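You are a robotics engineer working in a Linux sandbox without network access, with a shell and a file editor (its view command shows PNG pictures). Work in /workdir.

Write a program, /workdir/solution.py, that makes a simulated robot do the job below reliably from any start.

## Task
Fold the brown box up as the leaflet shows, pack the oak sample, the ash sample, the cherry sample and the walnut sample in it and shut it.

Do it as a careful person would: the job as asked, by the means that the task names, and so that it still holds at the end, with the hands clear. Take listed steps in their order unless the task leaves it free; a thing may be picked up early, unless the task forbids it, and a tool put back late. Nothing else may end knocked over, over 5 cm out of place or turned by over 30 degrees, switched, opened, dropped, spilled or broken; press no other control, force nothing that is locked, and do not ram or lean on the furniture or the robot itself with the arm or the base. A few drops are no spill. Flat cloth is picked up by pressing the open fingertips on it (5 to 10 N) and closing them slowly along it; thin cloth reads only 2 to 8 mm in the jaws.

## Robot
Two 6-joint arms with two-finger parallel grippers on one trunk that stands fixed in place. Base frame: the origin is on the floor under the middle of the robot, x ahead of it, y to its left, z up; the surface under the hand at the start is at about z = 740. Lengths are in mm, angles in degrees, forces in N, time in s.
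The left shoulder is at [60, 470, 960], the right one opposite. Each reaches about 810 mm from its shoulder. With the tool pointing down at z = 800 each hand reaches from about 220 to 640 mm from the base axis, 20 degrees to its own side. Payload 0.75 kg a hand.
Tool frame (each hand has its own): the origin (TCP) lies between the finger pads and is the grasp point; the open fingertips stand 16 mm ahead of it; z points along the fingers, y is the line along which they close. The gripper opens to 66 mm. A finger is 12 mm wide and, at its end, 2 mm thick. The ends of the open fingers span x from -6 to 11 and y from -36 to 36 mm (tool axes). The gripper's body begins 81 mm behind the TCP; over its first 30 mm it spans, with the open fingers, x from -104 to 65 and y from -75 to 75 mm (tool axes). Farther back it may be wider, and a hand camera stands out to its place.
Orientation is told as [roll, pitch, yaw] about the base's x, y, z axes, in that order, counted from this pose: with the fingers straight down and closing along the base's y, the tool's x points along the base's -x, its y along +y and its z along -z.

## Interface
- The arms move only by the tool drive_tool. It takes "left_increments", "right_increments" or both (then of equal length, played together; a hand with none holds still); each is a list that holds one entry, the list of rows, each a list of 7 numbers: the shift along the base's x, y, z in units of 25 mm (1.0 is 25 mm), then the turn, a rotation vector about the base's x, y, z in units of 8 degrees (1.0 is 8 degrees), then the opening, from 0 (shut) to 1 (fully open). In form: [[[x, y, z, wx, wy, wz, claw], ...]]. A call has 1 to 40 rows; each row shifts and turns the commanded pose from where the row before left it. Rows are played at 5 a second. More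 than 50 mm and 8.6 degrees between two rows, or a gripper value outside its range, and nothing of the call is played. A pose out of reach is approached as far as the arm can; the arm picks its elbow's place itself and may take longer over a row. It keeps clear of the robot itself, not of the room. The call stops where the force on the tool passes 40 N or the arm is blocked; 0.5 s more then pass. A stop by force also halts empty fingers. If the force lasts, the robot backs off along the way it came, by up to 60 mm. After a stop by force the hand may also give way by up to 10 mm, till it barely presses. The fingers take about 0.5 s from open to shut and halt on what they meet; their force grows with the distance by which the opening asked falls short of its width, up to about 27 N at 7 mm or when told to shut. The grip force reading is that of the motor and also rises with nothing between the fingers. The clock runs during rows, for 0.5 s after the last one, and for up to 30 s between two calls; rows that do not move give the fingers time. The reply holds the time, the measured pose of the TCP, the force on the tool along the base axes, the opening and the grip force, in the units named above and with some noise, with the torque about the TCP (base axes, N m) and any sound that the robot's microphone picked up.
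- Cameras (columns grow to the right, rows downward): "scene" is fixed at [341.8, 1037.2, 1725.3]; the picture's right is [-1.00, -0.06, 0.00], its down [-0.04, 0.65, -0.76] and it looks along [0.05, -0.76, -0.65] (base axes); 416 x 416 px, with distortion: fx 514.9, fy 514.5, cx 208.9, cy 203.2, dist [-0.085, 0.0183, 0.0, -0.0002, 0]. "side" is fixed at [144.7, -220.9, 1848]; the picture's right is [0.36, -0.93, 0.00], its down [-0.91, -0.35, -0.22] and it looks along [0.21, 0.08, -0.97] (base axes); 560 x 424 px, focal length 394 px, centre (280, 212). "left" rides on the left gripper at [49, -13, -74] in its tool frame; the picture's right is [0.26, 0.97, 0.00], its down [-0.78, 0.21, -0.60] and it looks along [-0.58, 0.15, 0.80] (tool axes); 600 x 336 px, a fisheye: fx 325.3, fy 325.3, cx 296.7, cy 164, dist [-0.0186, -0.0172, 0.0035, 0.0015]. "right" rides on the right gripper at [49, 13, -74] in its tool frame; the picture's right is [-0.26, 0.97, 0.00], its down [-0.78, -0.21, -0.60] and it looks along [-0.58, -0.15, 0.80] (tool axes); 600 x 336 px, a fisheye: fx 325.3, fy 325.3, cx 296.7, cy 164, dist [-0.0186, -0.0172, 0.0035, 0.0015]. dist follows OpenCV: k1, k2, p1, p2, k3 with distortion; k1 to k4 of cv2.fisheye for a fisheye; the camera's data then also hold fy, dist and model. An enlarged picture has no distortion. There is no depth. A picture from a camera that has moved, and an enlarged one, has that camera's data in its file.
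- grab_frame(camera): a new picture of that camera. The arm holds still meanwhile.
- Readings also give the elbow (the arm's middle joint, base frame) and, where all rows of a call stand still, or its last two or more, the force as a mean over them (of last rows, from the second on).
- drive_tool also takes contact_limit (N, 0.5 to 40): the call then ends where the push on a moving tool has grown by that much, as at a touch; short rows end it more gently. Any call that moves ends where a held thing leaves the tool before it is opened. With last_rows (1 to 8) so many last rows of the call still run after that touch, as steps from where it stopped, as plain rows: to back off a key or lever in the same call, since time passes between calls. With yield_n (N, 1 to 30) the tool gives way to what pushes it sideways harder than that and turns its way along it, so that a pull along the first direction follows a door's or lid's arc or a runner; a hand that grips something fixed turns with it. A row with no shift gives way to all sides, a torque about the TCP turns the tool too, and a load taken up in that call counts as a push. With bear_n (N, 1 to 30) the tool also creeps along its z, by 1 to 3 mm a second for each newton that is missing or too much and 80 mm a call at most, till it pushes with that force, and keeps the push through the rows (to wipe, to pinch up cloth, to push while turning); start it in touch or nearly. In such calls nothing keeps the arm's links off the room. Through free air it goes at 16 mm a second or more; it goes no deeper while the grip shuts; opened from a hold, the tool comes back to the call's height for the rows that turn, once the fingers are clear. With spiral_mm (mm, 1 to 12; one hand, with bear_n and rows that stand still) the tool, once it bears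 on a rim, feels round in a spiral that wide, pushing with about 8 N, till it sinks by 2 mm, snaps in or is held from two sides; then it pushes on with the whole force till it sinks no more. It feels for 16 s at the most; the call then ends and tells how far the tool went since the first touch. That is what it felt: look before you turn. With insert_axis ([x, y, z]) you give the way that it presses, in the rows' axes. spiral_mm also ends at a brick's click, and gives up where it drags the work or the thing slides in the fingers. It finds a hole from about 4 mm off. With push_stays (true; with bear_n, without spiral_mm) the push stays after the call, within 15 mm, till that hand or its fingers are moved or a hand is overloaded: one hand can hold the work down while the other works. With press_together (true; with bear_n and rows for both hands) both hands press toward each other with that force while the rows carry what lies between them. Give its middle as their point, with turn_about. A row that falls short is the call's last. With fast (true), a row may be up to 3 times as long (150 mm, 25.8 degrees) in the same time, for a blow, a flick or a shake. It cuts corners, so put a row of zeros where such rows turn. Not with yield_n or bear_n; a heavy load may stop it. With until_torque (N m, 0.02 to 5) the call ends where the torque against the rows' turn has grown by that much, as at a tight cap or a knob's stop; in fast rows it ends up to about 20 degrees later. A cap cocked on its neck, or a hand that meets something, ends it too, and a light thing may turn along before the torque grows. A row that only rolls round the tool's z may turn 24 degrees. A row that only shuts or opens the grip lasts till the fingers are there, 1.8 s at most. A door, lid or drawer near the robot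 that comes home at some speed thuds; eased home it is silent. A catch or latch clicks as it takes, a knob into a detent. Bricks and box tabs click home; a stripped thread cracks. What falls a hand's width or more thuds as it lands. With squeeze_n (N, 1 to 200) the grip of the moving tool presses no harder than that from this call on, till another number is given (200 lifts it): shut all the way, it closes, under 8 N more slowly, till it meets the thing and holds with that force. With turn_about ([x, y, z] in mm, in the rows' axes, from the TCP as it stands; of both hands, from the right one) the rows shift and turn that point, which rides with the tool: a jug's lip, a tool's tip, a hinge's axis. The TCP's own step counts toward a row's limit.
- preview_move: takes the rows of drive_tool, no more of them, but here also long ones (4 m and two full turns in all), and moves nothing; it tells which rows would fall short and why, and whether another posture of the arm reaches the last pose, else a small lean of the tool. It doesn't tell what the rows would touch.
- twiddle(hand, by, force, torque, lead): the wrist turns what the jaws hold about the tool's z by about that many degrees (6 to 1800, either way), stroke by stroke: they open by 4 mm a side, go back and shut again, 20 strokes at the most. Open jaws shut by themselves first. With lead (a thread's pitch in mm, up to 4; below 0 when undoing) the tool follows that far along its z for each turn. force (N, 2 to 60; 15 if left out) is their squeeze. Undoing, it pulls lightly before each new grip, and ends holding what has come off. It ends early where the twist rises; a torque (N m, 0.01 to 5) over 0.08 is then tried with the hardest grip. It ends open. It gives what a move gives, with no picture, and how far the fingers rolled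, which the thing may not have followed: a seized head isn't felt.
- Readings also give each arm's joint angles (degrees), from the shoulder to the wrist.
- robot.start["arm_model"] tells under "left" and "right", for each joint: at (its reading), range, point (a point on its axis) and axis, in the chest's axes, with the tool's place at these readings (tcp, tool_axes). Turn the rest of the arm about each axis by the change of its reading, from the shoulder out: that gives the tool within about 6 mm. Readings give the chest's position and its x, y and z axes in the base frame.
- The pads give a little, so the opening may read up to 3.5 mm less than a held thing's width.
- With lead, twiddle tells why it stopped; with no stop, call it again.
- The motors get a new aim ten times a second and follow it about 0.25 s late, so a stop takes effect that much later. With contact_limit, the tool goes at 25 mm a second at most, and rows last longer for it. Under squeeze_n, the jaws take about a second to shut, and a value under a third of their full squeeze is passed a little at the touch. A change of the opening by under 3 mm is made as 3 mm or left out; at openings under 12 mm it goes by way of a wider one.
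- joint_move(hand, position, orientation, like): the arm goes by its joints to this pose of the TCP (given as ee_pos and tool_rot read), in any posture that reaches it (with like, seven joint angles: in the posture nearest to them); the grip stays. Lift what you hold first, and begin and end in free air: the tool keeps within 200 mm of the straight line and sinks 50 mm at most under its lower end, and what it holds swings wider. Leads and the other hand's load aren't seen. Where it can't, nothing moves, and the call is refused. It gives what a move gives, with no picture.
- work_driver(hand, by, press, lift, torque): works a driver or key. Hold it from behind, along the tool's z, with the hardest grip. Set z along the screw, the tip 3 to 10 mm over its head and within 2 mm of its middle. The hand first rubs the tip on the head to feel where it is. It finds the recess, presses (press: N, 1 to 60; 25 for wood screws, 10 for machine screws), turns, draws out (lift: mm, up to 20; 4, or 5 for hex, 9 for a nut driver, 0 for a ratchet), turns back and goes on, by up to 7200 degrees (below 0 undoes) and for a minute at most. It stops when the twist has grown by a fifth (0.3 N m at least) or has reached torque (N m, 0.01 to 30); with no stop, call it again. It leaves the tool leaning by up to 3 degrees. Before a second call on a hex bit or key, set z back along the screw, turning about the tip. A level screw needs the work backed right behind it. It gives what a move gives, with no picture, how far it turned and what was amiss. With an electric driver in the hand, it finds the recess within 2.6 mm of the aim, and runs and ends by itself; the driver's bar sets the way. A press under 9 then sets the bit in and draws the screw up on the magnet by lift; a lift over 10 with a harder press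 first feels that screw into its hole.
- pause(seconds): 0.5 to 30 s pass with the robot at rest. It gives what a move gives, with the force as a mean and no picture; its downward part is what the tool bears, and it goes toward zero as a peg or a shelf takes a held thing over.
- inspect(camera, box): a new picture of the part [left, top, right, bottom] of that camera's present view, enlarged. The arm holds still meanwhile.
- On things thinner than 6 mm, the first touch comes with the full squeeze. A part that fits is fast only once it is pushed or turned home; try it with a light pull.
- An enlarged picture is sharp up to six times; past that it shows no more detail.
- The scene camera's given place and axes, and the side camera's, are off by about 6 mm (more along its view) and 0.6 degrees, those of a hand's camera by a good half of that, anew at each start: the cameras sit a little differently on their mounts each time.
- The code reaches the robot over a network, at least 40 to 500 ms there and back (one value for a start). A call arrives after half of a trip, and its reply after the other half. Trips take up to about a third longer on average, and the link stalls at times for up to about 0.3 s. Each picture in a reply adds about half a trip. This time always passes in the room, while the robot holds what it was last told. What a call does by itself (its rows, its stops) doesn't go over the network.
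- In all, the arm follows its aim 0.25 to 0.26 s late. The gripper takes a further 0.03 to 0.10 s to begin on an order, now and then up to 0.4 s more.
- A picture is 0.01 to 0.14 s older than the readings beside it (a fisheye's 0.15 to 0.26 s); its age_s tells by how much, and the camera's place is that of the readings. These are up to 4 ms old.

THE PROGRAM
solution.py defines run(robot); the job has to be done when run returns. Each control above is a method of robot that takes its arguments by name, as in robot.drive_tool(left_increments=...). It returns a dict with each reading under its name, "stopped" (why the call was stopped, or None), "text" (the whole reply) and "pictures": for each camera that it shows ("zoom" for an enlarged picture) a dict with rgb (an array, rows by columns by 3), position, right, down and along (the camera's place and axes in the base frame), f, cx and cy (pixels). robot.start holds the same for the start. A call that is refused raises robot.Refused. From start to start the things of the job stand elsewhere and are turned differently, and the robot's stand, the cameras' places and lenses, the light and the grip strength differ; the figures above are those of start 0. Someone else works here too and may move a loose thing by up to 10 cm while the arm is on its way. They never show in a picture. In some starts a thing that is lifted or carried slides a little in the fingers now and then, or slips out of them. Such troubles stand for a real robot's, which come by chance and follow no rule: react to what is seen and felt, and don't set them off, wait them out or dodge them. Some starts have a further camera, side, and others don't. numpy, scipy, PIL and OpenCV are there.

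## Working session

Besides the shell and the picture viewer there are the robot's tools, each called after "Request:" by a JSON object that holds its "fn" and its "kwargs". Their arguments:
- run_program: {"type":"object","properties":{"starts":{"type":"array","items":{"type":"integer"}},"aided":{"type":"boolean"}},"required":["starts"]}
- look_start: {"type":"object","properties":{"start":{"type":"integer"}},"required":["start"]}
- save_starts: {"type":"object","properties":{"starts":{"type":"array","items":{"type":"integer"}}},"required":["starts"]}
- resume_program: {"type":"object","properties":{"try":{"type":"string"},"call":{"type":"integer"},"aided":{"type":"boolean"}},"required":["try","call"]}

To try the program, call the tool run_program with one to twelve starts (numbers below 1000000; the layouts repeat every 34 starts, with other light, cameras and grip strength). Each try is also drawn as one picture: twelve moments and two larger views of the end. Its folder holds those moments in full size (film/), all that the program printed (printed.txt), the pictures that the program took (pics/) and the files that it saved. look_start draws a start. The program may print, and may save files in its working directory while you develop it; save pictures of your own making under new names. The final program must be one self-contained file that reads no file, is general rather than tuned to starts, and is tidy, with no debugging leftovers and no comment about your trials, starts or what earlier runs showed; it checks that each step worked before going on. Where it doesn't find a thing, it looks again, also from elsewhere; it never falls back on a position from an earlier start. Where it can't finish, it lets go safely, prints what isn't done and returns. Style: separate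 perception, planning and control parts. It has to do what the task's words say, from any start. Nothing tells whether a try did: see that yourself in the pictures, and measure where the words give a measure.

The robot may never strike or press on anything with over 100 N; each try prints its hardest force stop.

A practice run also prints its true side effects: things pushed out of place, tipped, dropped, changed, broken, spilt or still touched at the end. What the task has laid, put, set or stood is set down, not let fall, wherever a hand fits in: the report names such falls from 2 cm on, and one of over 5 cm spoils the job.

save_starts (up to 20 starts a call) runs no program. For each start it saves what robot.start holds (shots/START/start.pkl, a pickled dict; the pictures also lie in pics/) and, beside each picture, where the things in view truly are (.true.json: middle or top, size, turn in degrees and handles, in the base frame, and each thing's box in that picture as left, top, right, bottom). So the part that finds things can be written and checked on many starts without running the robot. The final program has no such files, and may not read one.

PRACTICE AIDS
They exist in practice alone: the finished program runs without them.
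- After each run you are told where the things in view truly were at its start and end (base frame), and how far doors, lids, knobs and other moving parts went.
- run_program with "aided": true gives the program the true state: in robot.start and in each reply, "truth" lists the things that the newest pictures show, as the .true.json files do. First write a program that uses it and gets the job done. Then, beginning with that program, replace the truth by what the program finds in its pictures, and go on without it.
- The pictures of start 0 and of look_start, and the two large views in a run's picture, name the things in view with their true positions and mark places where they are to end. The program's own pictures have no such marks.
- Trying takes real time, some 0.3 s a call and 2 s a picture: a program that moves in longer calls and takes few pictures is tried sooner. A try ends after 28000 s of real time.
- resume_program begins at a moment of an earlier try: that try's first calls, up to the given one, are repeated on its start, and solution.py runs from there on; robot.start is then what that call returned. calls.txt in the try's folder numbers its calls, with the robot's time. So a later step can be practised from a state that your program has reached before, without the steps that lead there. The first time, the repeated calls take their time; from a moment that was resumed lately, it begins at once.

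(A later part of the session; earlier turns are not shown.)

```bash
cd /workdir && cat src/40_planning.py
```

```text
# ======================================================================================
# Planning
# ======================================================================================

class Aim:
    """A tool pose with the opening, and a push (base axes, N) that a point of the tool is to exert."""

    def __init__(self, tool, opening, push=(0, 0, 0), at=(0, 0, TIP)):
        self.tool, self.opening = tool, float(opening)
        self.push, self.at = np.array(push, float), np.array(at, float)

    def copy(self, opening=None, push=None, shift=(0, 0, 0)):
        return Aim(self.tool.shifted(shift), self.opening if opening is None else opening,
                   self.push if push is None else push, self.at)

    def placed(self, frame):
        """The same aim in the base frame. In a mirrored frame the two fingers change places."""
        tool, swap = frame @ self.tool, vec(1, np.sign(np.linalg.det(frame.R)), 1)
        return Aim(Pose(tool.p, tool.R * swap), self.opening, frame.R @ self.push, self.at * swap)

    def toward(self, other, t):
        tool = nudged(self.tool, t * np.r_[other.tool.p - self.tool.p, turn_between(self.tool.R, other.tool.R)])
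        return Aim(tool, *(a + t * (b - a) for a, b in
                           ((self.opening, other.opening), (self.push, other.push), (self.at, other.at))))


def distance(a, b):
    """How far two tool poses are apart, with a degree counted as a millimetre and a half."""
    return math.hypot(np.linalg.norm(a.p - b.p), 1.5 * np.linalg.norm(turn_between(a.R, b.R)))


def straight(start, aims, speed=1.0):
    """One aim for each row, along straight pieces, with a gentle start and end."""
    aims = [start, *aims]
    lengths = [max(np.linalg.norm(b.tool.p - a.tool.p) / 12, np.linalg.norm(turn_between(a.tool.R, b.tool.R)) / 4,
                   abs(b.opening - a.opening) / 25, np.linalg.norm(b.push - a.push) / 7, 1e-3) / speed
               for a, b in zip(aims, aims[1:])]
    marks = np.r_[0, np.cumsum(lengths)]
    places = np.interp(eased(marks[-1]) * marks[-1], marks, np.arange(len(aims)))
    return [aims[i].toward(aims[i + 1], s - i) for s in places for i in [min(int(s), len(aims) - 2)]]


def eased(rows):
    """Shares of a way at the end of each row, for a way that takes so many rows at full speed."""
    steps = np.ones(math.ceil(rows) + (rows > 2))
    if rows > 2:
        steps[[0, -1]] = 0.5
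    return np.cumsum(steps) / steps.sum()


# Outermost points of the gripper with its cameras, in the tool's frame.
HULL = np.array([(x, s * y, z) for s in (1, -1) for x, y, z in
                 [(6, 36, 17), (-6, 36, 17), (20, 76, -72), (-20, 76, -72), (20, 76, -100), (-20, 76, -100),
                  (65, 28, -66), (65, 28, -88), (-60, 25, -115), (-113, 25, -115), (-113, 25, -158)]], float)


def clearance(box, angles, start, end, least):
    """How high the fingertips have to go between two points, to pass over the box."""
    poses = panel_poses(angles)
    points = box @ np.vstack([poses[name] @ RIMS[name][0][1] for name in PANELS])
    way = (end - start)[:2]
    shares = np.clip((points - start)[:, :2] @ way / (way @ way + 1), 0, 1)
    near = np.linalg.norm((points - start)[:, :2] - shares[:, None] * way, axis=1) < 110
    return max(least, points[near, 2].max(initial=0) - TABLE_Z + 30)


def within_reach(hand, tool, reach=592.0):
    """The pose drawn toward the shoulder, on its level, as far as the arm needs."""
    wrist = tool.p - HAND * tool.R[:, 2] - SHOULDER[hand]
    excess = np.linalg.norm(wrist[:2]) - math.sqrt(max(reach ** 2 - wrist[2] ** 2, 0.0))
    return tool.shifted(-max(excess, 0.0) * unit(wrist * vec(1, 1, 0)))


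def detour(hand, start, end, height):
    """A way through free air: up, across by the joints and down."""
    def raised(aim):
        tool = aim.tool.shifted(Z * max(0.0, TABLE_Z + height - (aim.tool @ HULL)[:, 2].min()))
        return Aim(within_reach(hand, tool), aim.opening, at=aim.at)

    first, last = raised(start), raised(end)
    q0, q1 = arm_joints(hand, first.tool), arm_joints(hand, last.tool)
    across = [raised(Aim(arm_chain(hand, q0 + t * (q1 - q0))[0], first.opening + t * (last.opening - first.opening)))
              for t in np.linspace(0, 1, 13)[1:]]
    return straight(start, [first, *across, end], speed=1.8)


def upright(camera_side):
    """Fingers straight down, with the hand's camera toward this side."""
    return np.column_stack([camera_side, np.cross(-Z, camera_side), -Z])


def leaning(R, toward, degrees):
    """The same hand with its upper end leant toward a level direction."""
    return turn(np.cross(Z, toward), degrees) @ R


def fingertip(point, R, opening=0.0, side=None, push=(0, 0, 0)):
    """The aim that puts the shut fingers' tip, or that of the open finger on this side, at a point."""
    at = vec(0, 0 if side is None else np.sign(R[:, 1] @ side) * opening / 2, TIP)
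    return Aim(Pose(point - R @ at, R), opening, push, at)


def facing(hand, point, lean=0.0, tilt=0.0, spin=0.0):
    """The arm's easiest orientation at a point, leant toward its shoulder, tilted aside and spun about the fingers."""
    back = unit((SHOULDER[hand] - point) * vec(1, 1, 0))
    return turn(back, SENSE[hand] * tilt) @ leaning(turn(Z, SENSE[hand] * spin) @ upright(back), back, lean)


def comfortable(hand, tool):
    """Whether the arm takes this pose, and one above it, with room to spare.

    That is, in its joints, toward its own stand, and toward the far side of the table, where the leaflet leans.
    """
    x, y, z = (tool @ HULL).T
    near = np.hypot(x - SHOULDER[hand][0], y - SHOULDER[hand][1]).min() < 90 or (x[z < 900] < 190).any()
    far = (x > np.where(np.abs(y) < 340, max(585, tool.p[0] + 25) + 0.3 * (z - TABLE_Z), np.inf))[2:].any()
    postures = [arm_joints(hand, tool.shifted(up * Z)) for up in (0, 100)]
    low, high = (JOINT_RANGE + (8, -8)).T
    return not near and not far and all(q is not None and q[2] > 33 and q[4] > 14 and ((low < q) & (q < high)).all()
                                        for q in postures)


def viewing(point, R, distance):
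    """The aim from which the hand's camera sees a point between the open fingers, from this distance."""
    return Aim(Pose(point - R @ (vec(49, 0, -74) + distance * vec(-0.5, 0, 0.865)), R), OPENING)


def standing_by(hand):
    point = vec(400, -420 * SENSE[hand], TABLE_Z + 130)
    return fingertip(point, facing(hand, point), OPENING)


def between(start, end, t):
    return box_frame(*(start.p + t * (end.p - start.p))[:2], start.yaw + t * wrap(end.yaw - start.yaw))


def working_place(box):
    """Where the blank is folded: square to the robot, within reach of both hands."""
    return box_frame(397, -66, 2) if box.R[1, 1] > 0 else box_frame(397, 66, 178)


def sliding_aims(hand, points, opening, press):
    """Aims that slide a thing along these points by pressing on it, or None if the arm cannot."""
    push = press * (0.35 * unit(points[-1] - points[0] + 1e-6 * X) - Z)

    def aim(point, lean):
        return fingertip(point, facing(hand, (points[0] + points[-1]) / 2, lean), opening, push=push)

    first, last = ([lean for lean in (0, 10, -10, 20, -20, 30, -30, 40, 45) if comfortable(hand, aim(point, lean).tool)]
                   for point in (points[0], points[-1]))
    leans = min(((a, b) for a in first for b in last if abs(a - b) <= 20), key=np.ptp, default=None)
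    return leans and [aim(point, lean) for point, lean in zip(points, np.linspace(*leans, len(points)))]


def dragging_aims(hand, frames, ys):
    """Aims that drag the blank through these frames, by the first spot at these ys that stays over the table."""
    for spot in (vec(x, y, CARD) for y in ys for x in (0, 60, -60, 100, -100)):
        points = [frame @ spot for frame in frames]
        aims = points[0][0] > 275 and sliding_aims(hand, points, 0, 8)
        if aims:
            return aims
    raise Trouble(f"the {hand} hand cannot reach the blank")


def work_zone(start, end):
    """What the blank sweeps on its way from one pose to another, and what the fingers need in front of it."""
    outlines = [np.insert(np.array(panel[3], float), 2, 0, axis=1) for panel in PANELS.values()]
    return ([between(start, end, t) @ outline for t in np.linspace(0, 1, 16) for outline in outlines]
            + [end @ [(-30, -230, 0), (30, -230, 0), (0, 0, 0)]])


# How far the hand leans along a sample, and the opening that leaves room for its neighbours.
GRIP_LEAN, NARROW = 10.0, 56.0


def gripping_aim(hand, sample, opening=OPENING):
    """The jaws across a sample, the hand leaning along it; None if the arm cannot take it where it lies."""
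    along = sample.R[:, 0] * np.sign(sample.R[:, 0] @ (SHOULDER[hand] - sample.p))
    for side in (along, -along):
        aim = fingertip(sample.p + 8 * Z, leaning(upright(side), side, GRIP_LEAN), opening)
        if comfortable(hand, aim.tool):
            return aim
    return None


def sample_view(hand, sample):
    """The aim from which to measure a sample: with the hand turned as for the grip, else as steep as the arm can."""
    middle, grip = sample.p + SAMPLE[2] / 2 * Z, gripping_aim(hand, sample)
    for R in ([grip.tool.R] if grip else []) + [facing(hand, middle, lean) for lean in (0, -15, -30, 10, 20, 30)]:
        for distance in (230, 290):
            aim = viewing(middle, R, distance)
            if comfortable(hand, aim.tool):
                return aim
    raise Trouble(f"the {hand} hand cannot look at {np.round(middle)}")


def parking_place(chart, hand, sample, taken):
    """The nearest place, away from the cells that are taken, where a sample is easy to get at."""
    ground = chart.GROUND
    reach = np.linalg.norm((ground - SHOULDER[hand])[..., :2], axis=2)
    room = np.minimum.reduce([chart.room(taken) - 75, reach - 360, 520 - reach, ground[..., 0] - 320, 520 - ground[..., 0]])
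    cost = np.linalg.norm(ground - sample.p, axis=2) + 30 * np.maximum(-room, 0)
    for point in ground.reshape(-1, 3)[np.argsort(cost, axis=None)[:600:3]]:
        place = Pose(point, facing(hand, point) @ TOOL_DOWN)
        if gripping_aim(hand, place):
            return place
    raise Trouble("there is no room on the table")


def slide_into_reach(chart, hand, sample, blocked):
    """Aims that slide a sample by the shortest free straight way to where it can be taken."""
    top = sample.p + SAMPLE[2] * Z
    outline = sample @ SAMPLE_CORNERS
    blocked = blocked & ~chart.covered([outline])
    for length in range(50, 300, 25):
        for way in (turn(Z, a) @ unit((SHOULDER[hand] - top) * vec(1, 1, 0)) for a in sorted(range(-180, 180, 15), key=abs)):
            if (all(gripping_aim(hand, sample.shifted(way * (length - short))) for short in (0, 30))
                    and not blocked[chart.covered([np.vstack([outline, outline + way * (length + 10)])])].any()):
                aims = sliding_aims(hand, [top + way * length * t for t in (0, *eased(length / 10))], 28, 8)
                if aims:
                    return aims
    raise Trouble("a sample lies out of reach")


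def pressing(spot, toward, lean, lift=0.0, press=0.0):
    """Both fingertips on the card at a spot, the hand leaning out of the other's way."""
    R = leaning(upright(Y), toward, lean)
    at = vec(5.5 * toward[1], 0, TIP)
    return Aim(Pose(spot + (CARD + lift) * Z - R @ at, R), 50.0, -press * Z, at)


def crease_moment(angle, length):
    """What it takes, in N mm, to fold a crease of this length to an angle."""
    return 0.8 * length * min(1.0, (angle + 5) / 20)


class Fold:
    """The aims, in the box's frame, that raise a flat panel and fold it over."""

    def __init__(self, name, crease, outward, width, length, R, inset=10.0, stiff_from=180.0):
        self.name, self.crease, self.outward, self.R = name, crease, outward, R
        self.width, self.length, self.inset, self.stiff_from = width, length, inset, stiff_from
        self.span = width + inset - 1

    def nip(self, roll, opening, lift=0.0, out=0.0, press=0.0, inward=0.0):
        """One finger presses inside the crease; the other takes the free edge and rises as the hand rolls."""
        R = leaning(self.R, -self.outward, roll)
        return fingertip(self.crease + (out - self.inset) * self.outward + (CARD + lift) * Z, R, opening,
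                         -self.outward, -press * Z - inward * self.outward)

    def direction(self, angle):
        return self.outward * math.cos(math.radians(angle)) + Z * math.sin(math.radians(angle))

    def foot(self, out, press=0.0, inward=0.0):
        """The outer fingertip on the table, so far beyond the free edge."""
        return fingertip(self.crease + (self.width + out) * self.outward + (press == 0) * 4 * Z, self.R, OPENING,
                         self.outward, -press * Z - inward * self.outward)

    def behind(self, angle, depth=10.0, gap=0.0, effort=1.0):
        """The outer finger lies behind the panel at this angle, its tip so deep below the free edge."""
        normal = self.direction(angle + 90)
        edge = self.crease + CARD / 2 * (Z - normal) + (self.width - 1.5 + gap) * self.direction(angle)
        moment = crease_moment(angle, self.length) * (1 + max(0.0, angle - self.stiff_from) / 4)
        push = effort * (normal * moment / (self.width - depth) - self.direction(angle) * np.interp(angle, (55, 85), (4, 0)))
        return fingertip(edge - depth * self.direction(max(angle, 83.5)), self.R, OPENING, self.outward, push)


def side_fold(side, y):
    """Far over, a side gets stiff, as its ears come to bear on the flat walls."""
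    return Fold("side" + TAG[side], vec(side * FLOOR_X, y, 0), side * X, 50.5, 176, upright(Y), 13, stiff_from=134)


def wing_fold(side):
    return Fold("wing" + TAG[side], vec(side * 82, 245, 0), side * X, 42.2, 161, upright(-Y), 15)


def flap_fold():
    return Fold("flap", vec(0, 314.6, 0), Y, 41.6, 155, upright(-X))


def ear_aim(side, end, angle, effort=1.0):
    """A fingertip low down behind the ear of this side (-1, 1) and end of the box, with the ear at this angle."""
    along, ahead = (turn(Z, side * end * a) @ (end * Y) for a in (angle, angle + 90))
    point = vec(side * 90, end * 88.2, 12 + 13 * max(0.0, -side * along[0])) + 47 * along - CARD / 2 * ahead
    lean = (22 if side > 0 else np.interp(angle, (0, 90), (0, 16))) * end * Y + 12 * side * X * (end * along[1])
    R = leaning(turn(Z, side * end * max(angle, 0) / 2) @ upright(end * Y), lean, np.linalg.norm(lean))
    return fingertip(point, R, 45.0, -ahead, effort * ahead * crease_moment(max(angle, 0), 70) / 47)


def rising(angle):
    """The direction of a panel in front of the box that has been raised to this angle."""
    return vec(0, -math.cos(math.radians(angle)), math.sin(math.radians(angle)))


def on_roll(raised, top, inner, place):
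    """A point on the outside of the inner wall, so far from its crease, with the three front creases at these angles."""
    return (vec(0, -FLOOR_Y, CARD / 2) + WALL * rising(raised) + 6.9 * rising(raised + top)
            + place * rising(raised + top + inner) - CARD / 2 * rising(raised + top + inner + 90))


def on_wall(raised, height):
    """A point on the outside of the front wall."""
    return vec(0, -FLOOR_Y, CARD / 2) + height * rising(raised) - CARD / 2 * rising(raised + 90)


def at_front(lean):
    """The jaws closing along the box, the hand leaning away from its front."""
    return leaning(upright(-X), -Y, lean)


def scooping_aim(raised, top, inner, push=0.0, gap=0.0):
    """The outer finger under the inner wall's edge."""
    direction = raised + top + inner
    tip = on_roll(raised, top, inner, 48 + gap) - 9 * rising(max(direction, 48.5))
    return fingertip(tip, at_front(35), OPENING, -Y, push * rising(direction + 90))


def leading_aim(raised, top, inner, opening, push=(0, 0), gap=0.0):
    """The back of the finger on the box's side leads the inner wall's edge up and over."""
    direction = raised + top + inner
    tip = on_roll(raised, top, inner, 48 + gap) - 16 * rising(max(direction, np.interp(direction, (50, 100), (104, 116))))
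    return fingertip(tip - 2 * Y, at_front(np.interp(direction, (50, 100), (12, 0))), opening, Y, (0, *push))


def curling_aim(raised, top, inner, force, gap=0.0):
    """That finger's tip pushes the inner wall toward the front wall's foot, so that the top's outer crease gives."""
    tip = on_roll(raised, top, inner, 33) - gap * rising(raised + top + inner + 90)
    return fingertip(tip, at_front(0), 50, Y, force * unit(on_wall(raised, 0) - tip))


def raising_aim(raised, push=2.5, gap=0.0):
    """The outer finger under the front wall, the other beyond the inner wall."""
    tip = on_wall(raised, WALL + 1) - 10 * rising(max(raised, 54.5)) - gap * Y
    return fingertip(tip, at_front(42), OPENING, -Y, push * rising(raised + 90))


def folding_aim(top, inner, press, gap=0.0, place=39.0):
    """One fingertip on the upright front wall, the other on the inner wall, so far from its crease."""
    tip = on_roll(90, top, inner, place) - gap * rising(180 + top + inner)
    other = on_wall(90, min(38.0, tip[2] - 3.5))
    span = tip - other
    return fingertip(other, at_front(math.degrees(math.atan2(span[2], span[1]))), np.linalg.norm(span), -Y, -press * Z)


def pinching_aim(height, opening, lean, press=0.0):
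    """The jaws on the foot of the front wall and of the inner wall."""
    return fingertip(vec(0, max(opening, 10) / 2 - 93.1, height), at_front(lean), opening, push=-press * Z)


def opening_out(angle):
    """The direction of a panel behind the box that has been raised to this angle."""
    return vec(0, math.cos(math.radians(angle)), math.sin(math.radians(angle)))


def on_lid(back, lid, place, flap=0.0, down=0.0):
    """A point in the lid so far from its hinge, or from there down the flap, with the creases at these angles."""
    return (vec(0, FLOOR_Y, CARD / 2) + WALL * opening_out(back) + place * opening_out(back + lid)
            + down * opening_out(back + lid + flap))


def lifting_aim(back, opening, gap=0.0):
    """The jaws on the folded flap, with the back wall at this angle."""
    lid = min(back / 2, 9.0)
    along = 64 + 0.6 * (back + lid)
    tip = on_lid(back, lid, LID, along - back - lid, 17 + gap)
    return fingertip(tip, leaning(upright(-X), Y, 90 - along), opening, push=min(back / 10, 1.5) * opening_out(back + lid))


def swinging_aim(angle, flip=1, bent=0.0):
    """Both fingertips behind the lid, with the back wall's and the lid's creases together at this angle.

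    A lid whose crease is bent already gets pushed at its hinge until the back wall stands, lest its wings hit the ears.
    """
    back = min(angle - max(min(0.1 * angle, 10), bent), 90)
    place, push = np.interp(angle, (62, 95, 150), (150, 105, 70)), np.interp(angle, (10, 30, 95, 150), (0, 0.8, 1.2, 1.7))
    if bent > 15:
        place, push = np.interp(angle, (min(90 + bent, 148), 155), (4, 55)), np.interp(back, (45, 90), (0, 2.5))
    behind = opening_out(angle - 90)
    tip = on_lid(back, angle - back, place) + CARD / 2 * behind
    R, at = leaning(upright(flip * Y), Y, np.interp(angle, (100, 150), (45, 51))), vec(-5.5 * flip, 0, TIP)
    return Aim(Pose(tip - R @ at, R), OPENING, -behind * push, at)


def tucking_aim(ajar, flap, down=28.0, gap=0.0):
    """One fingertip on the lid, which is ajar by this angle, the other so far down the flap, folded to its angle."""
    opening, lid = 52.0, 90 - ajar
    outside = opening_out(lid + flap)
    tip = on_lid(90, lid, LID, flap, down) + CARD / 2 * outside
    drop = (on_lid(90, lid, LID) - tip) @ opening_out(lid) + CARD / 2
    R = leaning(upright(-X), -Y, math.degrees(math.asin(drop / opening)) - ajar)
    push = -opening_out(lid) - outside * np.interp(flap, (55, 92), (0, 125)) / max(down, 24)
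    return fingertip(tip + gap * Z, R, opening, -Y, push * (gap == 0))


def backstop_aim(y, height, press=0.0):
    """Both fingertips behind the back wall."""
    R, at = leaning(upright(-Y), Y, 15), vec(5.5, 0, TIP)
    return Aim(Pose(vec(0, y, height) - R @ at, R), OPENING, -press * Z, at)
```

```bash
cd /workdir && cat exp/lib2.py; cat log.sh; cat sum.sh; cat exp/forces.py; cat exp/sees.py; cat exp/ed.py
```

```text
import builtins, signal, pickle, base64, traceback, sys, zlib, time
np.set_printoptions(precision=1, suppress=True, linewidth=200)
def _dog(*a): raise SystemExit('watchdog')
signal.signal(signal.SIGALRM,_dog); signal.alarm(3000)
def print(*a):
    with open('out.txt','a') as f: builtins.print(*a,file=f)
def _tag():
    f=sys._getframe(2); names=[]
    while f:
        n=f.f_code.co_name
        if n not in ('move','travel','play','_logged','<listcomp>','<dictcomp>','run','<module>','shift','look_at') and 'self' in f.f_locals and type(f.f_locals['self']).__name__ in ('Rig','Folder','Packer','Scout','Job'): names.append(n)
        f=f.f_back
    return '<'.join(names[:2])
def angles(r,mirror=False):
    T=r.get('truth',[])
    return ' '.join(f"{''.join(w[0] for w in t['name'].split()[2:])}={t['now']:.0f}" for t in T if 'now' in t and abs(t['now'])>1)
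def boxerr(rig,r):
    for t in r.get('truth',[]):
        if t['name']=='brown box':
            B=rig.survey.box; d=B.R.T@(np.array(t['centre'])-B.p); return f"B({d[0]:.0f},{d[1]:.0f},{wrap(t['yaw']-B.yaw):.0f}{'/t%s'%t['tilt'] if t.get('tilt') else ''})"
    return ''
def samples(r): return ' '.join(f"{t['name'][:3]}{[int(x) for x in t['centre']]}{t['yaw']:.0f}/{t.get('tilt')}" for t in r.get('truth',[]) if t['name'].endswith('sample') and 'goal' not in t['name'])
def _i(v): return '['+' '.join(f'{x:.0f}' for x in v)+']'
def st(rig,tag,*arms):
    B=rig.survey.box.inverse(); s=f"{rig.reply['clock']:.0f} {tag}"
    for a in arms: s+=f" {a.hand[0].upper()}{_i(B@(a.tool@a.aim.at))} e{_i(B.R@(a.tool@a.aim.at-a.aim.tool@a.aim.at))} F{_i(B.R@a.force)} w{a.width:.0f}"
    print(s,angles(rig.reply),boxerr(rig,rig.reply),' '.join(l[:80] for l in rig.reply.get('text','').split('\n') if 'heard' in l.lower() or 'short' in l.lower()),samples(rig.reply) if any(k in tag for k in ('stow','take','slide','set_down','park')) else '')
_play,_drive,_look,_absorb=Rig.play,Rig.drive,Rig.look,Survey.absorb
def _logged(self,ways,*a,**k):
    try: _play(self,ways,*a,**k)
    finally: st(self,_tag(),*ways)
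def _drove(self,rows,**k):
    _drive(self,rows,**k)
    with open('log.pkl','ab') as f: pickle.dump(({h:dict(order=a.order,goal=a.goal,heading=a.heading,joints=a.joints,push=a.aim.push,at=a.aim.at,moved=a in rows) for h,a in self.arms.items()},{a:v for a,v in self.reply.items() if a!='pictures'},self.survey.state),f)
    if self.reply['stopped'] or 'out of reach' in self.reply['text']: print('STOP',self.reply['stopped'],[l[:200] for l in self.reply['text'].split('\n') if 'reach' in l])
def _looked(self,camera):
    r=self.robot.grab_frame(camera=camera); v=View(r['pictures'][camera],camera,self.arms[camera].joints if camera in self.arms else None)
    with open('looks.pkl','ab') as f: pickle.dump(dict(tag=_tag(),name=camera,joints=v.joints,clock=self.reply['clock'],state=self.survey.state.copy(),spread=self.survey.spread.copy(),angles=dict(self.survey.angles),truth=r.get('truth'),position=v.pose.p),f)
    global _last; _last=(self,r)
    return v
_last=None
def _absorbed(self,view,*a,**k):
    self.quality=(0,0,0,0); before=self.state[36:].copy(); ok=_absorb(self,view,*a,**k)
    print('  see',view.name,ok,np.array(self.quality),self.state[36:],self.state[36:]-before,boxerr(*_last) if _last else ''); return ok
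_anchor=Arm.anchor
def _anchored(self,*a):
    before=self.order.copy(); _anchor(self,*a)
    with open('anchors.pkl','ab') as f: pickle.dump(dict(hand=self.hand,before=before,after=self.order,heading=self.heading,joints=self.joints,push=self.aim.push,force=self.force,tag=_tag(),by=sys._getframe(1).f_code.co_name),f)
Arm.anchor=_anchored
Rig.play,Rig.drive,Rig.look,Survey.absorb=_logged,_drove,_looked,_absorbed
def _wrap(cls,name,fmt):
    f=getattr(cls,name)
    def g(self,*a,**k):
        r=f(self,*a,**k); print('  '+name,fmt(self,r,*a),'|',angles(_last[1]) if _last and name!='missing' else ''); return r
    setattr(cls,name,g)
_wrap(Survey,'missing',lambda s,r,v:f'{v.name} {r:.3f}')
_wrap(Survey,'seek',lambda s,r,v:f'{_i(r.p[:2])} {r.yaw:.0f} was {s.state[36:]}')
_wrap(Survey,'ear_angle',lambda s,r,v,n:f'{n} {r}')
_wrap(Survey,'fitting',lambda s,r,v,sh:f"{[{k:round(x) for k,x in q.items()} for q in (r[0],r[-1])]}"+(f' margin {s.scores[0]-s.scores[1:].max():.0f}' if sh is FRONT_SHAPES else ''))
def dump(job,index):
    rig,scout,packer=job.rig,job.scout,job.packer; c=scout.chart
    s=dict(index=index,survey=rig.survey.__dict__,samples={n:(p.p,p.R) for n,p in scout.samples.items()},scout={k:v for k,v in scout.__dict__.items() if k not in ('rig','survey','samples','chart')},bare=c and c.bare,
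        packer={k:v for k,v in packer.__dict__.items() if k not in ('rig','survey','scout')},laid_out=job.folder.laid_out,clicks=rig.clicks,
        arms={h:dict(order=a.order,goal=a.goal,heading=a.heading,opening=a.opening,aim=(a.aim.tool.p,a.aim.tool.R,a.aim.opening,a.aim.push,a.aim.at)) for h,a in rig.arms.items()})
    rig.reply=rig.robot.pause(seconds=0.5)
    builtins.print('CMD',index,rig.reply['clock'],base64.b64encode(zlib.compress(pickle.dumps(s))).decode(),file=open('state.txt','a'))
def run(robot):
    t0=time.time(); first=0
    if STATE: robot.start=dict(robot.pause(seconds=0.5),pictures={})
    job=Job(robot); rig,scout,packer=job.rig,job.scout,job.packer
    if STATE:
        s=pickle.loads(zlib.decompress(base64.b64decode(STATE[min(STATE,key=lambda t:abs(t+0.8-robot.start['clock']))]))); rig.survey.__dict__.update(s['survey']); first=s['index']
        job.folder.angles=rig.survey.angles; job.folder.laid_out=s['laid_out']; rig.clicks=s['clicks']
        for h,a in rig.arms.items():
            d=s['arms'][h]; p,R,*rest=d.pop('aim'); a.__dict__.update(d); a.aim=Aim(Pose(p,R),*rest)
        scout.__dict__.update(s['scout']); packer.__dict__.update(s['packer']); scout.samples={n:Pose(*v) for n,v in s['samples'].items()}
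        scout.chart=Chart([],rig.survey); scout.chart.bare=s['bare']
    if 'hook' in globals(): hook(job)
    for index,(what,step) in enumerate(job.steps()):
        if not first<=index<=LAST: continue
        if index>first: dump(job,index)
        print(f'== {index} {what} real {time.time()-t0:.0f}',samples(rig.reply))
        try: ok=job.attempt(what,step)
        except Exception as e: ok=False; print(traceback.format_exc())
        if not ok: print('FAILED',index,what); break
        if index==0: print('offsets',scout.cameras,rig.survey.state[:6],rig.survey.state[12:18],{n:_i(p.p[:2]) for n,p in scout.samples.items()})
    r=robot.grab_frame(camera='scene')
    print(f"END real {time.time()-t0:.0f} clock {rig.reply['clock']:.0f}",angles(r),samples(r))
# log.sh RUN START FROM TO [exclude]
awk -v a=$3 -v b=$4 '/^== /{s=$2} s>=a&&s<=b' /workdir/runs/$(printf %03d $1)_start$2/out.txt | grep -v "${5:-^xxx}" | sed 's/\b[lr]s=\(89\|90\)//g; s/\b[lr]fe=\(89\|90\)//g; s/\b[lr]be=-\?[0-3]\b//g; s/  */ /g; s/\[ /[/g' | cut -c1-${W:-170}
# sum.sh RUN: step summary of all starts of a run
date +%H:%M; for d in /workdir/runs/$(printf %03d $1)_*; do echo "$(basename $d): $(grep -c . $d/out.txt) lines; last step: $(grep '^==' $d/out.txt | tail -1 | cut -c1-50)"; grep "FAILED\|^END\|^STOP\|^While\|seek\|Error" $d/out.txt | cut -c1-250; done
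"""forces.py RUN..: per step, highest force reading of the holding / working arm"""
exec(open('/workdir/exp/dev.py').read())
for run in sys.argv[1:]:
  for d in sorted(glob.glob(f'/workdir/runs/{int(run):03d}_*')):
    T=[(int(l.split()[1]),float(l.split()[2])) for l in open(d+'/state.txt')]
    H={};W={}
    for A,r,s in loadlog(d+'/log.pkl'):
        k=max([i for i,t in T if t<r['clock']],default=0)
        for h,a in A.items():
            f=np.linalg.norm(r[h+'_contact_force']); D=W if a['moved'] else H
            D[k]=max(D.get(k,0),f)
    print(d.split('start')[1].ljust(7),' '.join(f'{H.get(k,0):2.0f}/{W.get(k,0):2.0f}' for k in list(range(3,17))+[max(W)]))
import sys,glob,re,collections
for run in sys.argv[1:]:
  for d in sorted(glob.glob(f'/workdir/runs/{int(run):03d}_*')):
    step=0; prev=''; out=[]
    for l in open(d+'/out.txt'):
        if l.startswith('== '): step=int(l.split()[1])
        elif l.startswith('  see '):
            q=[float(x) for x in re.search(r'\[([^]]*)\]',l).group(1).split()]
            if step>0 and ('False' in l or q[3]>3.5 or q[2]>0.42): out.append(f"{step}:{prev}:{l.split()[1][0]}{'F' if 'False' in l else ''}{q}")
        elif l[0].isdigit(): prev=l.split()[1].split('<')[0]
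    print(run,d.split('start')[1],' '.join(out))
def sub(f,a,b,n=1):
    s=open(f).read(); assert s.count(a)>=1,(f,a)
    if n==1: assert s.count(a)==1,(f,a,s.count(a))
    open(f,'w').write(s.replace(a,b))
G,V,S,P,C,J=[f'/workdir/src/{n}.py' for n in ('10_geometry','20_vision','30_samples','40_planning','50_control','60_job')]
```

```bash
cd /workdir && timeout 300 python3 exp/forces.py 73 75; cat exp/dev.py; ./log.sh 75 557616 11 12 | head -70
```

```text
116025  31/30 29/32 26/ 7 26/ 6 25/13 28/35 26/29 27/32 31/30 27/31 26/34 22/23 21/ 7 20/20 27/25
330749  30/29 29/33 26/ 6 26/ 5 27/13 28/30 27/27 22/32 30/27 28/33 26/34 19/18 19/ 8 19/18 27/26
387778  34/33 32/31 29/ 6 28/ 3 28/13 29/29 30/29 22/30 29/25 27/32 25/34 19/18 19/ 8 20/19 25/26
472271  34/33 32/29 29/ 4 29/ 5 29/10 30/32 31/28 31/35 33/30 29/31 28/33 19/17 17/ 7 21/21 25/22
503852  33/33 31/33 27/ 6 27/ 6 27/14 28/29 28/27 22/31 29/26 27/31 25/30 20/19 19/ 5 19/19 25/24
504597  36/34 33/35 29/ 6 29/ 5 29/14 31/31 31/29 24/33 32/30 28/31 27/33 18/18 18/ 8 22/21 22/23
520952  34/33 30/30 26/ 6 26/ 3 27/11 28/33 28/28 20/33 30/27 26/31 25/29 16/17 16/10 19/18 24/24
583100  32/30 30/30 26/ 5 26/ 5 27/14 27/31 28/28 28/28 30/27 27/32 25/26 17/16 17/ 8 18/19 22/22
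599255  32/32 30/29 27/ 6 27/ 3 27/15 28/33 29/26 22/31 30/28 27/31 26/29 15/18 16/ 8 20/18 22/22
630378  31/31 28/31 25/ 7 25/ 6 25/17 26/32 28/28 27/30 29/30 26/30 25/30 20/18 20/10 19/18 21/21
70706   31/31 29/34 26/ 7 25/ 5 26/13 27/30 28/30 21/33 28/29 26/35 25/32 22/22 21/ 9 21/21 23/22
887228  33/31 31/32 27/ 6 27/ 6 27/13 28/30 29/25 29/30 30/30 25/33 25/32 20/20 19/ 8 21/21 26/26
540643  37/35 34/28 31/ 7 32/ 5 31/ 9 32/32 32/27 32/30 26/24 25/31 26/34  0/ 0  0/ 0  0/ 0 26/34
557616  30/28 29/33 26/ 6 27/ 5 26/15 28/28 29/31 25/29 26/27 25/33 24/32  0/ 0  0/ 0  0/ 0 24/32
import sys,glob,json,pickle,os
for _f in sorted(glob.glob('/workdir/src/*.py')): exec(compile(open(_f).read(),_f,'exec'))
from PIL import Image
np.set_printoptions(precision=1, suppress=True, linewidth=200)
def loadview(png,joints=None):
    c=json.load(open(png[:-4]+'.json')); c['rgb']=np.array(Image.open(png).convert('RGB')); return View(c,png.split('_')[-1][:-4],joints)
def truth(s):
    th={}
    for f in glob.glob(f'/workdir/shots/{s}/pics/*.true.json'):
        for t in json.load(open(f))['things']: th.setdefault(t['name'],t)
    return th
def truebox(th):
    if isinstance(th,list): th={t['name']:t for t in th}
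    b=th['brown box']; A=[[0,0]];Bp=[b['centre'][:2]]
    ref={'lid':(0,228.2),'lid flap':(0,335.1),'inner wall':(0,-173),'front wall':(0,-116.7),'back wall':(0,116.7),'right side':(111.7,0),'left side':(-111.7,0),'right front ear':(111.6,-117.4),'left front ear':(-111.6,-117.4),'right back ear':(111.6,116.2),'left back ear':(-111.6,116.2),'right lid wing':(101.5,231.5),'left lid wing':(-101.5,231.5)}
    for n,p in ref.items():
        t=th.get('brown box '+n)
        if t and t['centre'][2]<743: A.append(p);Bp.append(t['centre'][:2])
    if len(A)<4: return on_table(*b['centre'][:2],b['yaw'])
    A=np.array(A,float);Bp=np.array(Bp); a=A-A.mean(0);c=Bp-Bp.mean(0)
    y=np.degrees(np.arctan2((a[:,0]*c[:,1]-a[:,1]*c[:,0]).sum(),(a*c).sum()))
    return on_table(*(Bp.mean(0)-turn(Z,y)[:2,:2]@A.mean(0)),y)
def loadlog(f):
    out=[]
    with open(f,'rb') as fh:
        while True:
            try: out.append(pickle.load(fh))
            except EOFError: return out
def rundir(n): return glob.glob(f'/workdir/runs/{int(n):03d}_*')[0]
def looks(run,start):
    """(record, view, survey) for each look of a dev run"""
    d=f'/workdir/runs/{int(run):03d}_start{start}'; out=[]
    P=[(f,np.array(json.load(open(f))['position'])) for f in sorted(glob.glob(d+'/pics/*.json')) if '.true' not in f and '/000_' not in f]
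    i=0
    for l in loadlog(d+'/looks.pkl'):
        while i<len(P) and not (P[i][0].endswith(l['name']+'.json') and np.linalg.norm(P[i][1]-l['position'])<0.3): i+=1
        if i==len(P): break
        s=Survey(); s.state,s.spread,s.angles=l['state'],l['spread'],l['angles']; l['png']=P[i][0][:-5]+'.png'
        out.append((l,loadview(l['png'],l['joints']),s)); i+=1
    return out
== 11 folding the far wing real 477 oak[552, 316, 750]127/0 ash[515, -332, 750]-163/0 che[605, 392, 750]-151/0 wal[423, -435, 750]93/0
471 lift<hold L[-2 74 30] e[0 1 -3] F[5 -4 -4] w52 wt=88 iw=91 fw=89 lbe=-10 rbe=-13 B(2,3,1) 
477 hold<crease_lid L[6 489 127] e[-2 1 -3] F[5 -1 -1] w64 wt=88 iw=91 fw=89 rbe=-13 B(2,3,1) 
484 hold<crease_lid R[3 151 28] e[3 1 3] F[-5 -5 2] w51 rbe=-13 lbe=-10 iw=91 B(2,3,1) 
485 hold<crease_lid R[-0 150 5] e[-0 0 -1] F[-4 -4 3] w51 rbe=-13 lbe=-10 iw=91 B(2,3,1) 
487 hold<crease_lid R[-1 149 -4] e[-1 -1 -7] F[-2 -6 25] w50 rbe=-13 lbe=-10 iw=91 B(2,3,1) 
491 nip<fold_up L[74 244 43] e[0 -1 0] F[-4 2 2] w58 rbe=-13 lbe=-10 iw=91 B(2,3,1) 
 missing left 0.007 | 
 see left True [102. 133. 0.1 1.1] [402.1 -65.1 1.6] [-2.1 2.6 0.1] B(4,0,0)
493 nip<fold_up L[73 244 6] e[-1 -1 -1] F[-2 0 2] w58 rbe=-13 lbe=-10 iw=91 B(4,0,0) 
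496 nip<fold_up L[67 244 3] e[1 -1 0] F[13 -2 4] w57 rbe=-13 lbe=-10 iw=91 B(4,0,0) 
497 nip<fold_up L[67 244 3] e[0 -1 -0] F[4 5 23] w56 rbe=-13 lbe=-10 iw=91 B(4,0,0) 
502 grip<nip L[68 244 3] e[1 -1 -0] F[7 4 23] w54 rbe=-13 lbe=-10 iw=91 B(4,0,0) 
508 roll<nip L[67 244 2] e[0 -1 -1] F[17 -5 20] w51 rlw=36 rbe=-13 lbe=-10 iw=91 B(4,0,0) 
511 nip<fold_up L[66 246 6] e[-1 1 1] F[-6 4 1] w66 rlw=13 rbe=-13 lbe=-10 iw=91 B(4,0,0) 
513 sweep<fold_up L[123 245 3] e[1 -0 3] F[12 -2 7] w64 rlw=13 rbe=-13 lbe=-10 iw=91 B(4,0,0) 
516 sweep<fold_up L[60 246 22] e[4 1 6] F[5 -1 6] w66 rlw=131 rbe=-13 lbe=-10 iw=91 B(7,1,2) 
517 sweep<fold_up L[51 246 6] e[-2 1 -4] F[3 0 10] w66 rlw=172 rbe=-13 lbe=-10 iw=91 B(7,1,2) 
518 sweep<fold_up L[51 246 6] e[-1 1 -3] F[1 -0 11] w66 rlw=172 rbe=-13 lbe=-10 iw=91 B(7,1,2) 
519 sweep<fold_up L[51 246 6] e[-1 1 -2] F[0 1 12] w65 rlw=172 rbe=-13 lbe=-10 iw=91 B(7,1,2) 
520 sweep<fold_up L[51 246 6] e[-1 1 -1] F[1 3 15] w65 rlw=172 rbe=-13 lbe=-10 iw=91 B(7,1,2) 
525 sweep<fold_up L[51 246 6] e[-1 1 -1] F[0 2 16] w65 rlw=172 rbe=-13 lbe=-10 iw=91 B(7,1,2) 
526 sweep<fold_up L[79 246 27] e[-4 1 -5] F[-3 2 2] w66 rlw=103 rbe=-13 lbe=-10 iw=91 B(7,1,2) 
528 lift<sweep L[77 248 81] e[-6 3 -6] F[-1 1 -2] w66 rlw=102 rbe=-13 lbe=-10 iw=91 B(7,1,2) 
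530 withdraw<fold_up L[15 246 95] e[-3 1 -7] F[4 -4 -2] w66 rbe=-13 lbe=-10 rlw=102 iw=91 B(7,2,2) 
 missing left 0.022 | 
 see left True [77. 105. 0.1 2.3] [403.3 -62.5 3.6] [1.3 2.6 2. ] B(6,-1,0)
 fitting [{'wing+': 102}, {'wing+': 104}] | rbe=-13 lbe=-10 rlw=102 iw=91
== 12 folding the near wing real 534 oak[552, 316, 750]127/0 ash[515, -332, 750]-163/0 che[605, 392, 750]-151/0 wal[423, -435, 750]93/0
534 nip<fold_up L[-77 246 37] e[-3 1 -6] F[2 -1 1] w56 rbe=-13 lbe=-10 rlw=102 iw=91 B(6,-1,0) 
 missing left 0.008 | 
 see left True [49. 80. 0.1 1. ] [406.3 -63.5 3.9] [2.9 -1. 0.3] B(3,0,0)
536 nip<fold_up L[-76 247 6] e[-2 2 -1] F[-2 4 1] w56 rbe=-13 lbe=-10 rlw=102 iw=91 B(3,0,0) 
537 settle<nip L[-74 242 8] e[0 -3 1] F[-1 2 0] w56 rbe=-13 lbe=-10 rlw=102 iw=91 B(3,0,0) 
538 settle<nip L[-74 245 7] e[0 0 -0] F[2 -2 0] w56 rbe=-13 lbe=-10 rlw=102 iw=91 B(3,0,0) 
540 nip<fold_up L[-68 246 3] e[-2 1 -0] F[-13 3 14] w55 rbe=-13 lbe=-10 rlw=102 iw=91 B(3,0,0) 
541 nip<fold_up L[-68 247 3] e[-1 2 -0] F[-9 -1 31] w56 rbe=-13 lbe=-10 rlw=102 iw=91 B(3,0,0) 
547 grip<nip L[-68 247 2] e[-1 2 -1] F[-13 -2 31] w55 rbe=-13 lbe=-10 rlw=102 iw=91 B(3,0,0) 
553 roll<nip L[-66 247 2] e[1 2 -1] F[-14 3 28] w52 llw=37 rbe=-13 lbe=-10 rlw=102 iw=91 B(3,0,0) 
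555 nip<fold_up L[-65 244 5] e[2 -1 0] F[3 -4 -2] w66 llw=14 rbe=-13 lbe=-10 rlw=102 iw=91 B(3,0,0) 
557 sweep<fold_up L[-128 245 3] e[-6 0 3] F[-19 11 21] w63 llw=14 rbe=-13 lbe=-10 rlw=102 iw=91 B(4,-1,0) 
560 sweep<fold_up L[-56 245 15] e[-1 0 -1] F[-8 4 8] w66 llw=137 rbe=-13 lbe=-10 rlw=102 iw=91 B(-1,-1,-4) 
561 sweep<fold_up L[-53 245 11] e[-0 -0 0] F[-4 3 8] w66 llw=153 rbe=-13 lbe=-10 rlw=102 iw=91 B(-1,-1,-4) 
562 sweep<fold_up L[-53 245 10] e[-0 -0 1] F[-4 4 8] w66 llw=155 rbe=-13 lbe=-10 rlw=102 iw=91 B(-1,-1,-4) 
563 sweep<fold_up L[-52 245 10] e[-0 -0 1] F[-5 4 8] w66 llw=158 rbe=-13 lbe=-10 rlw=102 iw=91 B(-1,-1,-4) 
564 sweep<fold_up L[-52 245 8] e[0 -0 1] F[-5 3 8] w66 llw=163 rbe=-13 lbe=-10 rlw=102 iw=91 B(-1,-1,-4) 
569 sweep<fold_up L[-52 245 7] e[0 -0 0] F[-3 3 6] w66 llw=165 rbe=-13 lbe=-10 rlw=102 iw=91 B(-1,-1,-4) 
571 sweep<fold_up L[-81 244 33] e[2 -1 1] F[4 -4 -2] w66 llw=97 rbe=-13 lbe=-10 rlw=102 iw=91 B(-1,-1,-4) 
572 lift<sweep L[-83 245 86] e[0 0 -1] F[1 0 -2] w66 llw=97 rbe=-13 lbe=-10 rlw=102 iw=91 B(-1,-1,-4) 
574 withdraw<fold_up L[-18 245 102] e[0 -0 -0] F[-5 3 -1] w66 rbe=-13 lbe=-10 rlw=102 llw=97 iw=91 B(-1,-1,-4) 
 missing left 0.071 | 
 see left True [69. 96. 0.3 4.2] [402.7 -65.2 -0. ] [-3.6 -1.7 -4. ] B(2,0,0)
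 fitting [{'wing-': 98}, {'wing-': 98}] | rbe=-13 lbe=-10 rlw=102 llw=97 iw=91
```

```bash
cd /workdir && sed -n 60,179p src/10_geometry.py; cat exp/dry2.py
```

```text
        return math.degrees(math.atan2(-self.R[0, 1], self.R[1, 1]))


def nudged(pose, by):
    """The pose shifted by the first three numbers and turned about its own origin by the last three."""
    return Pose(pose.p + by[:3], turn_by(by[3:]) @ pose.R)


def on_table(x, y, yaw):
    return Pose((x, y, TABLE_Z), turn(Z, yaw))


def box_frame(x, y, yaw):
    """Under the middle of the box's floor: y toward the lid, z up, x away from the robot.

    With the lid on the right the frame is a mirrored one, so that one plan serves both ways round.
    """
    R = turn(Z, yaw)
    return Pose((x, y, TABLE_Z), R * vec(math.copysign(1, R[0, 0]), 1, 1))


CARD = 3.0
FLOOR_X, FLOOR_Y, WALL, LID = 86.5, 91.6, 50.0, 173.0
TAG = {1: "+", -1: "-"}
SAMPLE, LABEL = vec(66, 46, 20), vec(45, 17)
SAMPLE_CORNERS = SAMPLE * np.array([(x, y, z) for z in (0, 1) for x, y in ((.5, .5), (-.5, .5), (-.5, -.5), (.5, -.5))])


def _whole(half):
    return half + [(-x, y) for x, y in reversed(half)]


def _panels():
    """name: (parent, point on the crease, crease's axis, outline on the flat blank)"""
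    panels = {
        "floor": (None, (0, 0), X, _whole([(86.5, -91.6), (86.5, 91.6)])),
        "front": ("floor", (0, -91.6), -X, _whole([(88.5, -142.0), (88.5, -97.0), (86.5, -91.6)])),
        "top": ("front", (0, -141.6), -X, _whole([(84.3, -148.5), (84.8, -141.6)])),
        "inner": ("top", (0, -148.5), -X, _whole([(29, -196.6), (33, -199.6), (62, -199.6), (66, -196.6),
                                                   (80.5, -196.6), (84.2, -148.5)])),
        "back": ("floor", (0, 91.6), X, _whole([(86.8, 91.6), (86.8, 141.6)])),
        "lid": ("back", (0, 141.6), X, _whole([(83, 141.6), (83, 314.6)])),
        "flap": ("lid", (0, 314.6), X, _whole([(77.5, 314.6), (65.4, 356.2)])),
    }
    for s, tag in TAG.items():
        def flip(points):
            return [(s * x, y) for x, y in points][::s]
        panels["side" + tag] = ("floor", (s * 86.5, 0), -s * Y,
                                flip([(86.5, -88.2), (137, -88.2), (137, 88.2), (86.5, 88.2)]))
        panels["front ear" + tag] = ("side" + tag, (s * 112, -88.2), -X,
                                     flip([(90.3, -148), (124.5, -148), (135.1, -128.5), (135.1, -88.2), (90.3, -88.2)]))
        panels["back ear" + tag] = ("side" + tag, (s * 112, 88.2), X,
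                                    flip([(90.2, 88.2), (135, 88.2), (135, 125), (125, 145), (90.2, 145)]))
        panels["wing" + tag] = ("lid", (s * 82, 228), -s * Y,
                                flip([(82, 147.5), (90.8, 149.7), (97.5, 154), (107.5, 164.5), (116.4, 178),
                                      (124.2, 193.6), (124.2, 291.2), (82, 308.6)]))
    return panels


PANELS = _panels()

# What the front and the lid may look like when they are let go.
FRONT_SHAPES = [dict(front=89.5, top=89.5, inner=89.5)] + [dict(front=angle, top=60, inner=50) for angle in range(15, 80, 5)]
LID_SHAPES = [dict(back=back, lid=gape - back, flap=np.interp(gape, (155, 165), (56, 88)))
              for gape in range(0, 181, 4) for back in [np.interp(gape, (0, 52, 106, 150), (0, 52, 52, 88))]]


def panel_poses(angles):
    """For each panel, the pose that takes its place on the flat blank to its place at these crease angles."""
    poses = {}
    for name, (parent, point, axis, _) in PANELS.items():
        if parent is None:
            poses[name] = Pose()
            continue
        R = turn(axis, angles.get(name, 0.0))
        crease = vec(*point, CARD / 2)
        poses[name] = poses[parent] @ Pose(crease - R @ crease, R)
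    return poses


# The arms: waist, shoulder, elbow, forearm roll, wrist pitch, wrist roll.
SHOULDER = {"left": vec(60, 470, 960), "right": vec(60, -470, 960)}
SENSE = {"left": -1.0, "right": 1.0}
UPPER_ARM, FOREARM, HAND = vec(60, 0, 300), 300.0, 200.0
JOINT_RANGE = np.array([[-175, 175], [-104, 70], [2, 178], [-175, 175], [-105, 126], [-175, 175]], float)
WRIST_TO_TOOL = np.array([[0, 0, 1], [0, 1, 0], [-1, 0, 0.0]])
TOOL_DOWN = np.diag([-1.0, 1.0, -1.0])
OPENING, TIP = 66.0, 16.5


def arm_chain(hand, q):
    """Tool pose, joint axes and points on them at joint angles q."""
    s = SENSE[hand]
    waist = turn(Z, s * q[0])
    elbow = SHOULDER[hand] + waist @ turn(Y, q[1]) @ UPPER_ARM
    forearm = waist @ turn(Y, q[1] + q[2] - 90)
    wrist = elbow + forearm[:, 0] * FOREARM
    rolled = forearm @ turn(X, s * q[3])
    R = rolled @ turn(Y, q[4]) @ turn(X, s * q[5]) @ WRIST_TO_TOOL
    axes = np.array([s * Z, waist[:, 1], waist[:, 1], s * forearm[:, 0], rolled[:, 1], s * R[:, 2]])
    points = np.array([SHOULDER[hand], SHOULDER[hand], elbow, wrist, wrist, wrist])
    return Pose(wrist + R[:, 2] * HAND, R), axes, points


def arm_joints(hand, tool):
    """Joint angles (elbow up, wrist bent down) for a tool pose, or None if it is out of reach."""
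    s = SENSE[hand]
    w = tool.p - HAND * tool.R[:, 2] - SHOULDER[hand]
    upper, d = np.linalg.norm(UPPER_ARM), np.linalg.norm(w)
    if not 60 < d < upper + FOREARM - 0.5:
        return None
    azimuth, rise = math.degrees(math.atan2(w[1], w[0])), math.asin(w[2] / d)
    a = math.acos((upper ** 2 + d * d - FOREARM ** 2) / (2 * upper * d))
    b = math.acos((FOREARM ** 2 + d * d - upper ** 2) / (2 * FOREARM * d))
    shoulder = 90 - math.degrees(rise + a + math.atan2(UPPER_ARM[0], UPPER_ARM[2]))
    pitch = math.degrees(b - rise)
    m = (turn(Z, azimuth) @ turn(Y, pitch)).T @ tool.R @ WRIST_TO_TOOL.T
    bend = math.degrees(math.acos(min(1.0, max(-1.0, m[0, 0]))))
    roll, spin = math.degrees(math.atan2(m[1, 0], -m[2, 0])), math.degrees(math.atan2(m[0, 1], m[0, 2]))
    return vec(s * azimuth, shoulder, pitch + 90 - shoulder, s * roll, bend, s * spin)
"""kinematic dry run of the whole job: dry2.py layouts steps"""
import sys,signal
exec(open('/workdir/exp/dev.py').read())
from scipy.spatial import cKDTree
signal.alarm(550)
src=open('/workdir/exp/dry.py').read(); exec(src[src.index('def _box'):src.index('M={}')])
M={}
def _m(k,v): M[k]=min(M.get(k,1e9),float(v))
LIM=dict(pitch=18,range=5,elbow=16,body=8,hull=15,leaf=-10,gap=35); LIM['-step']=-14
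def _tag():
    f=sys._getframe(2); names=[]
    while f:
        n=f.f_code.co_name
        if n not in ('move','travel','play','<listcomp>','shift','look_at') and 'self' in f.f_locals: names.append(n)
        f=f.f_back
    return '<'.join(names[:2])
def _play(self,ways,rest=1,**o):
    if not ways: return
    count=max(len(a) for a in ways.values())+rest; tag=_tag(); self.clicks=2
    for i in range(count):
        for arm,aims in ways.items():
            before=arm.order.copy(); arm.rows([aims[min(i,len(aims)-1)]]); arm.joints=arm.goal
            arm.width=44.5 if (tag=='grip<take' or arm.width==44.5) and arm.opening==0 else max(arm.opening,55*(o.get('squeeze_n')==10 or 'nip' in tag))
            h=arm.hand[0]
            for q in (arm.goal,arm.order):
                _m(h+'pitch',q[4]); _m(h+'range',np.minimum(q-JOINT_RANGE[:,0],JOINT_RANGE[:,1]-q).min()); _m(h+'elbow',q[2]-11.3)
                P=arm_chain(arm.hand,q)[0]@BODY; low=P[P[:,2]<890]
                if len(low): _m(h+'body',low[:,0].min()-177)
                if q is arm.goal:
                    _m(h+'hull',P[:,2].min()-TABLE_Z); P=P[np.abs(P[:,1])<300]
                    if len(P): _m(h+'leaf',590-(P[:,0]-0.45*(P[:,2]-740)).max())
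            _m(h+'-step',-np.abs(arm.order-before).max())
        if (i%3==0 or i==count-1) and np.linalg.norm(np.subtract(*[a.tool.p for a in self.arms.values()]))<400:
            A,B=(np.vstack(cloud(a.hand,a.goal,a.width)) for a in self.arms.values())
            _m('gap',cKDTree(A).query(B,distance_upper_bound=150)[0].min())
    CLOCK[0]+=count*.2+.9
    bad={k:round(v) for k,v in M.items() if v<LIM[k if k=='gap' else k[1:]]}
    if bad: print('   ',tag,bad)
    M.clear()
Rig.play=_play; Rig.settle=lambda *a,**k:None; Arm.anchor=lambda *s:None
class Fake:
    Refused=KeyError
    def pause(s,**k): return s.start
def rng(a): return [i for p in a.split(',') for i in range(int(p.split('-')[0]),int(p.split('-')[-1])+1)]
_absorb=Survey.absorb
def _see_sample(self,name):
    guess=self.samples[name]; arm=self.arm_at(guess.p)
    self.rig.travel({arm:sample_view(arm.hand,guess)}); return arm
Scout.see_sample=_see_sample
samples_in_box=lambda *a:[None]*4
Survey.missing=lambda s,v:0; Survey.crease_angle=Survey.ear_angle=lambda s,*a:100
Survey.fitting=lambda s,v,sh:[sh[0]] if sh is FRONT_SHAPES else [dict(back=35,lid=0) if 'BENT' not in os.environ or job.scout.samples else dict(back=52,lid=54)] if s.angles.get('lid',0)<1 else [sh[-1]]
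for s in rng(sys.argv[1]):
    r=Fake(); r.start=pickle.load(open(f'/workdir/shots/{s}/start.pkl','rb')); CLOCK=[0]
    job=Job(r); rig=job.rig; J={h:a.joints for h,a in rig.arms.items()}; V={n:View(p,n,J.get(n)) for n,p in r.start['pictures'].items()}
    Rig.look=lambda self,c: V[c]
    n=[0]
    def _a(self,v,*a):
        n[0]+=1; return _absorb(self,v) if n[0]<=4 else True
    Survey.absorb=_a
    steps=job.steps(); scout=job.scout; print('layout',s)
    try:
        for i in rng(sys.argv[2]):
            before=dict(scout.samples); steps[i][1]()
            if len(sys.argv)>3 and i in rng(sys.argv[3]): print('  recover after',i); rig.let_go(); rig.survey.state[36:]+=(-60,50,10); job.recover(); scout.overview()
            if i==0: scout.fixed&=(np.abs(Chart.GROUND[...,1])>640)|(Chart.GROUND[...,0]<230)|((Chart.GROUND[...,0]>600)&(np.abs(Chart.GROUND[...,1])<260))
            if i==1: print('   moved',[(n,before[n].p[:2].round(),p.p[:2].round()) for n,p in scout.samples.items() if p is not before[n]])
    except Trouble as e: print('   TROUBLE',i,e)
    print('   time',round(CLOCK[0]))
```

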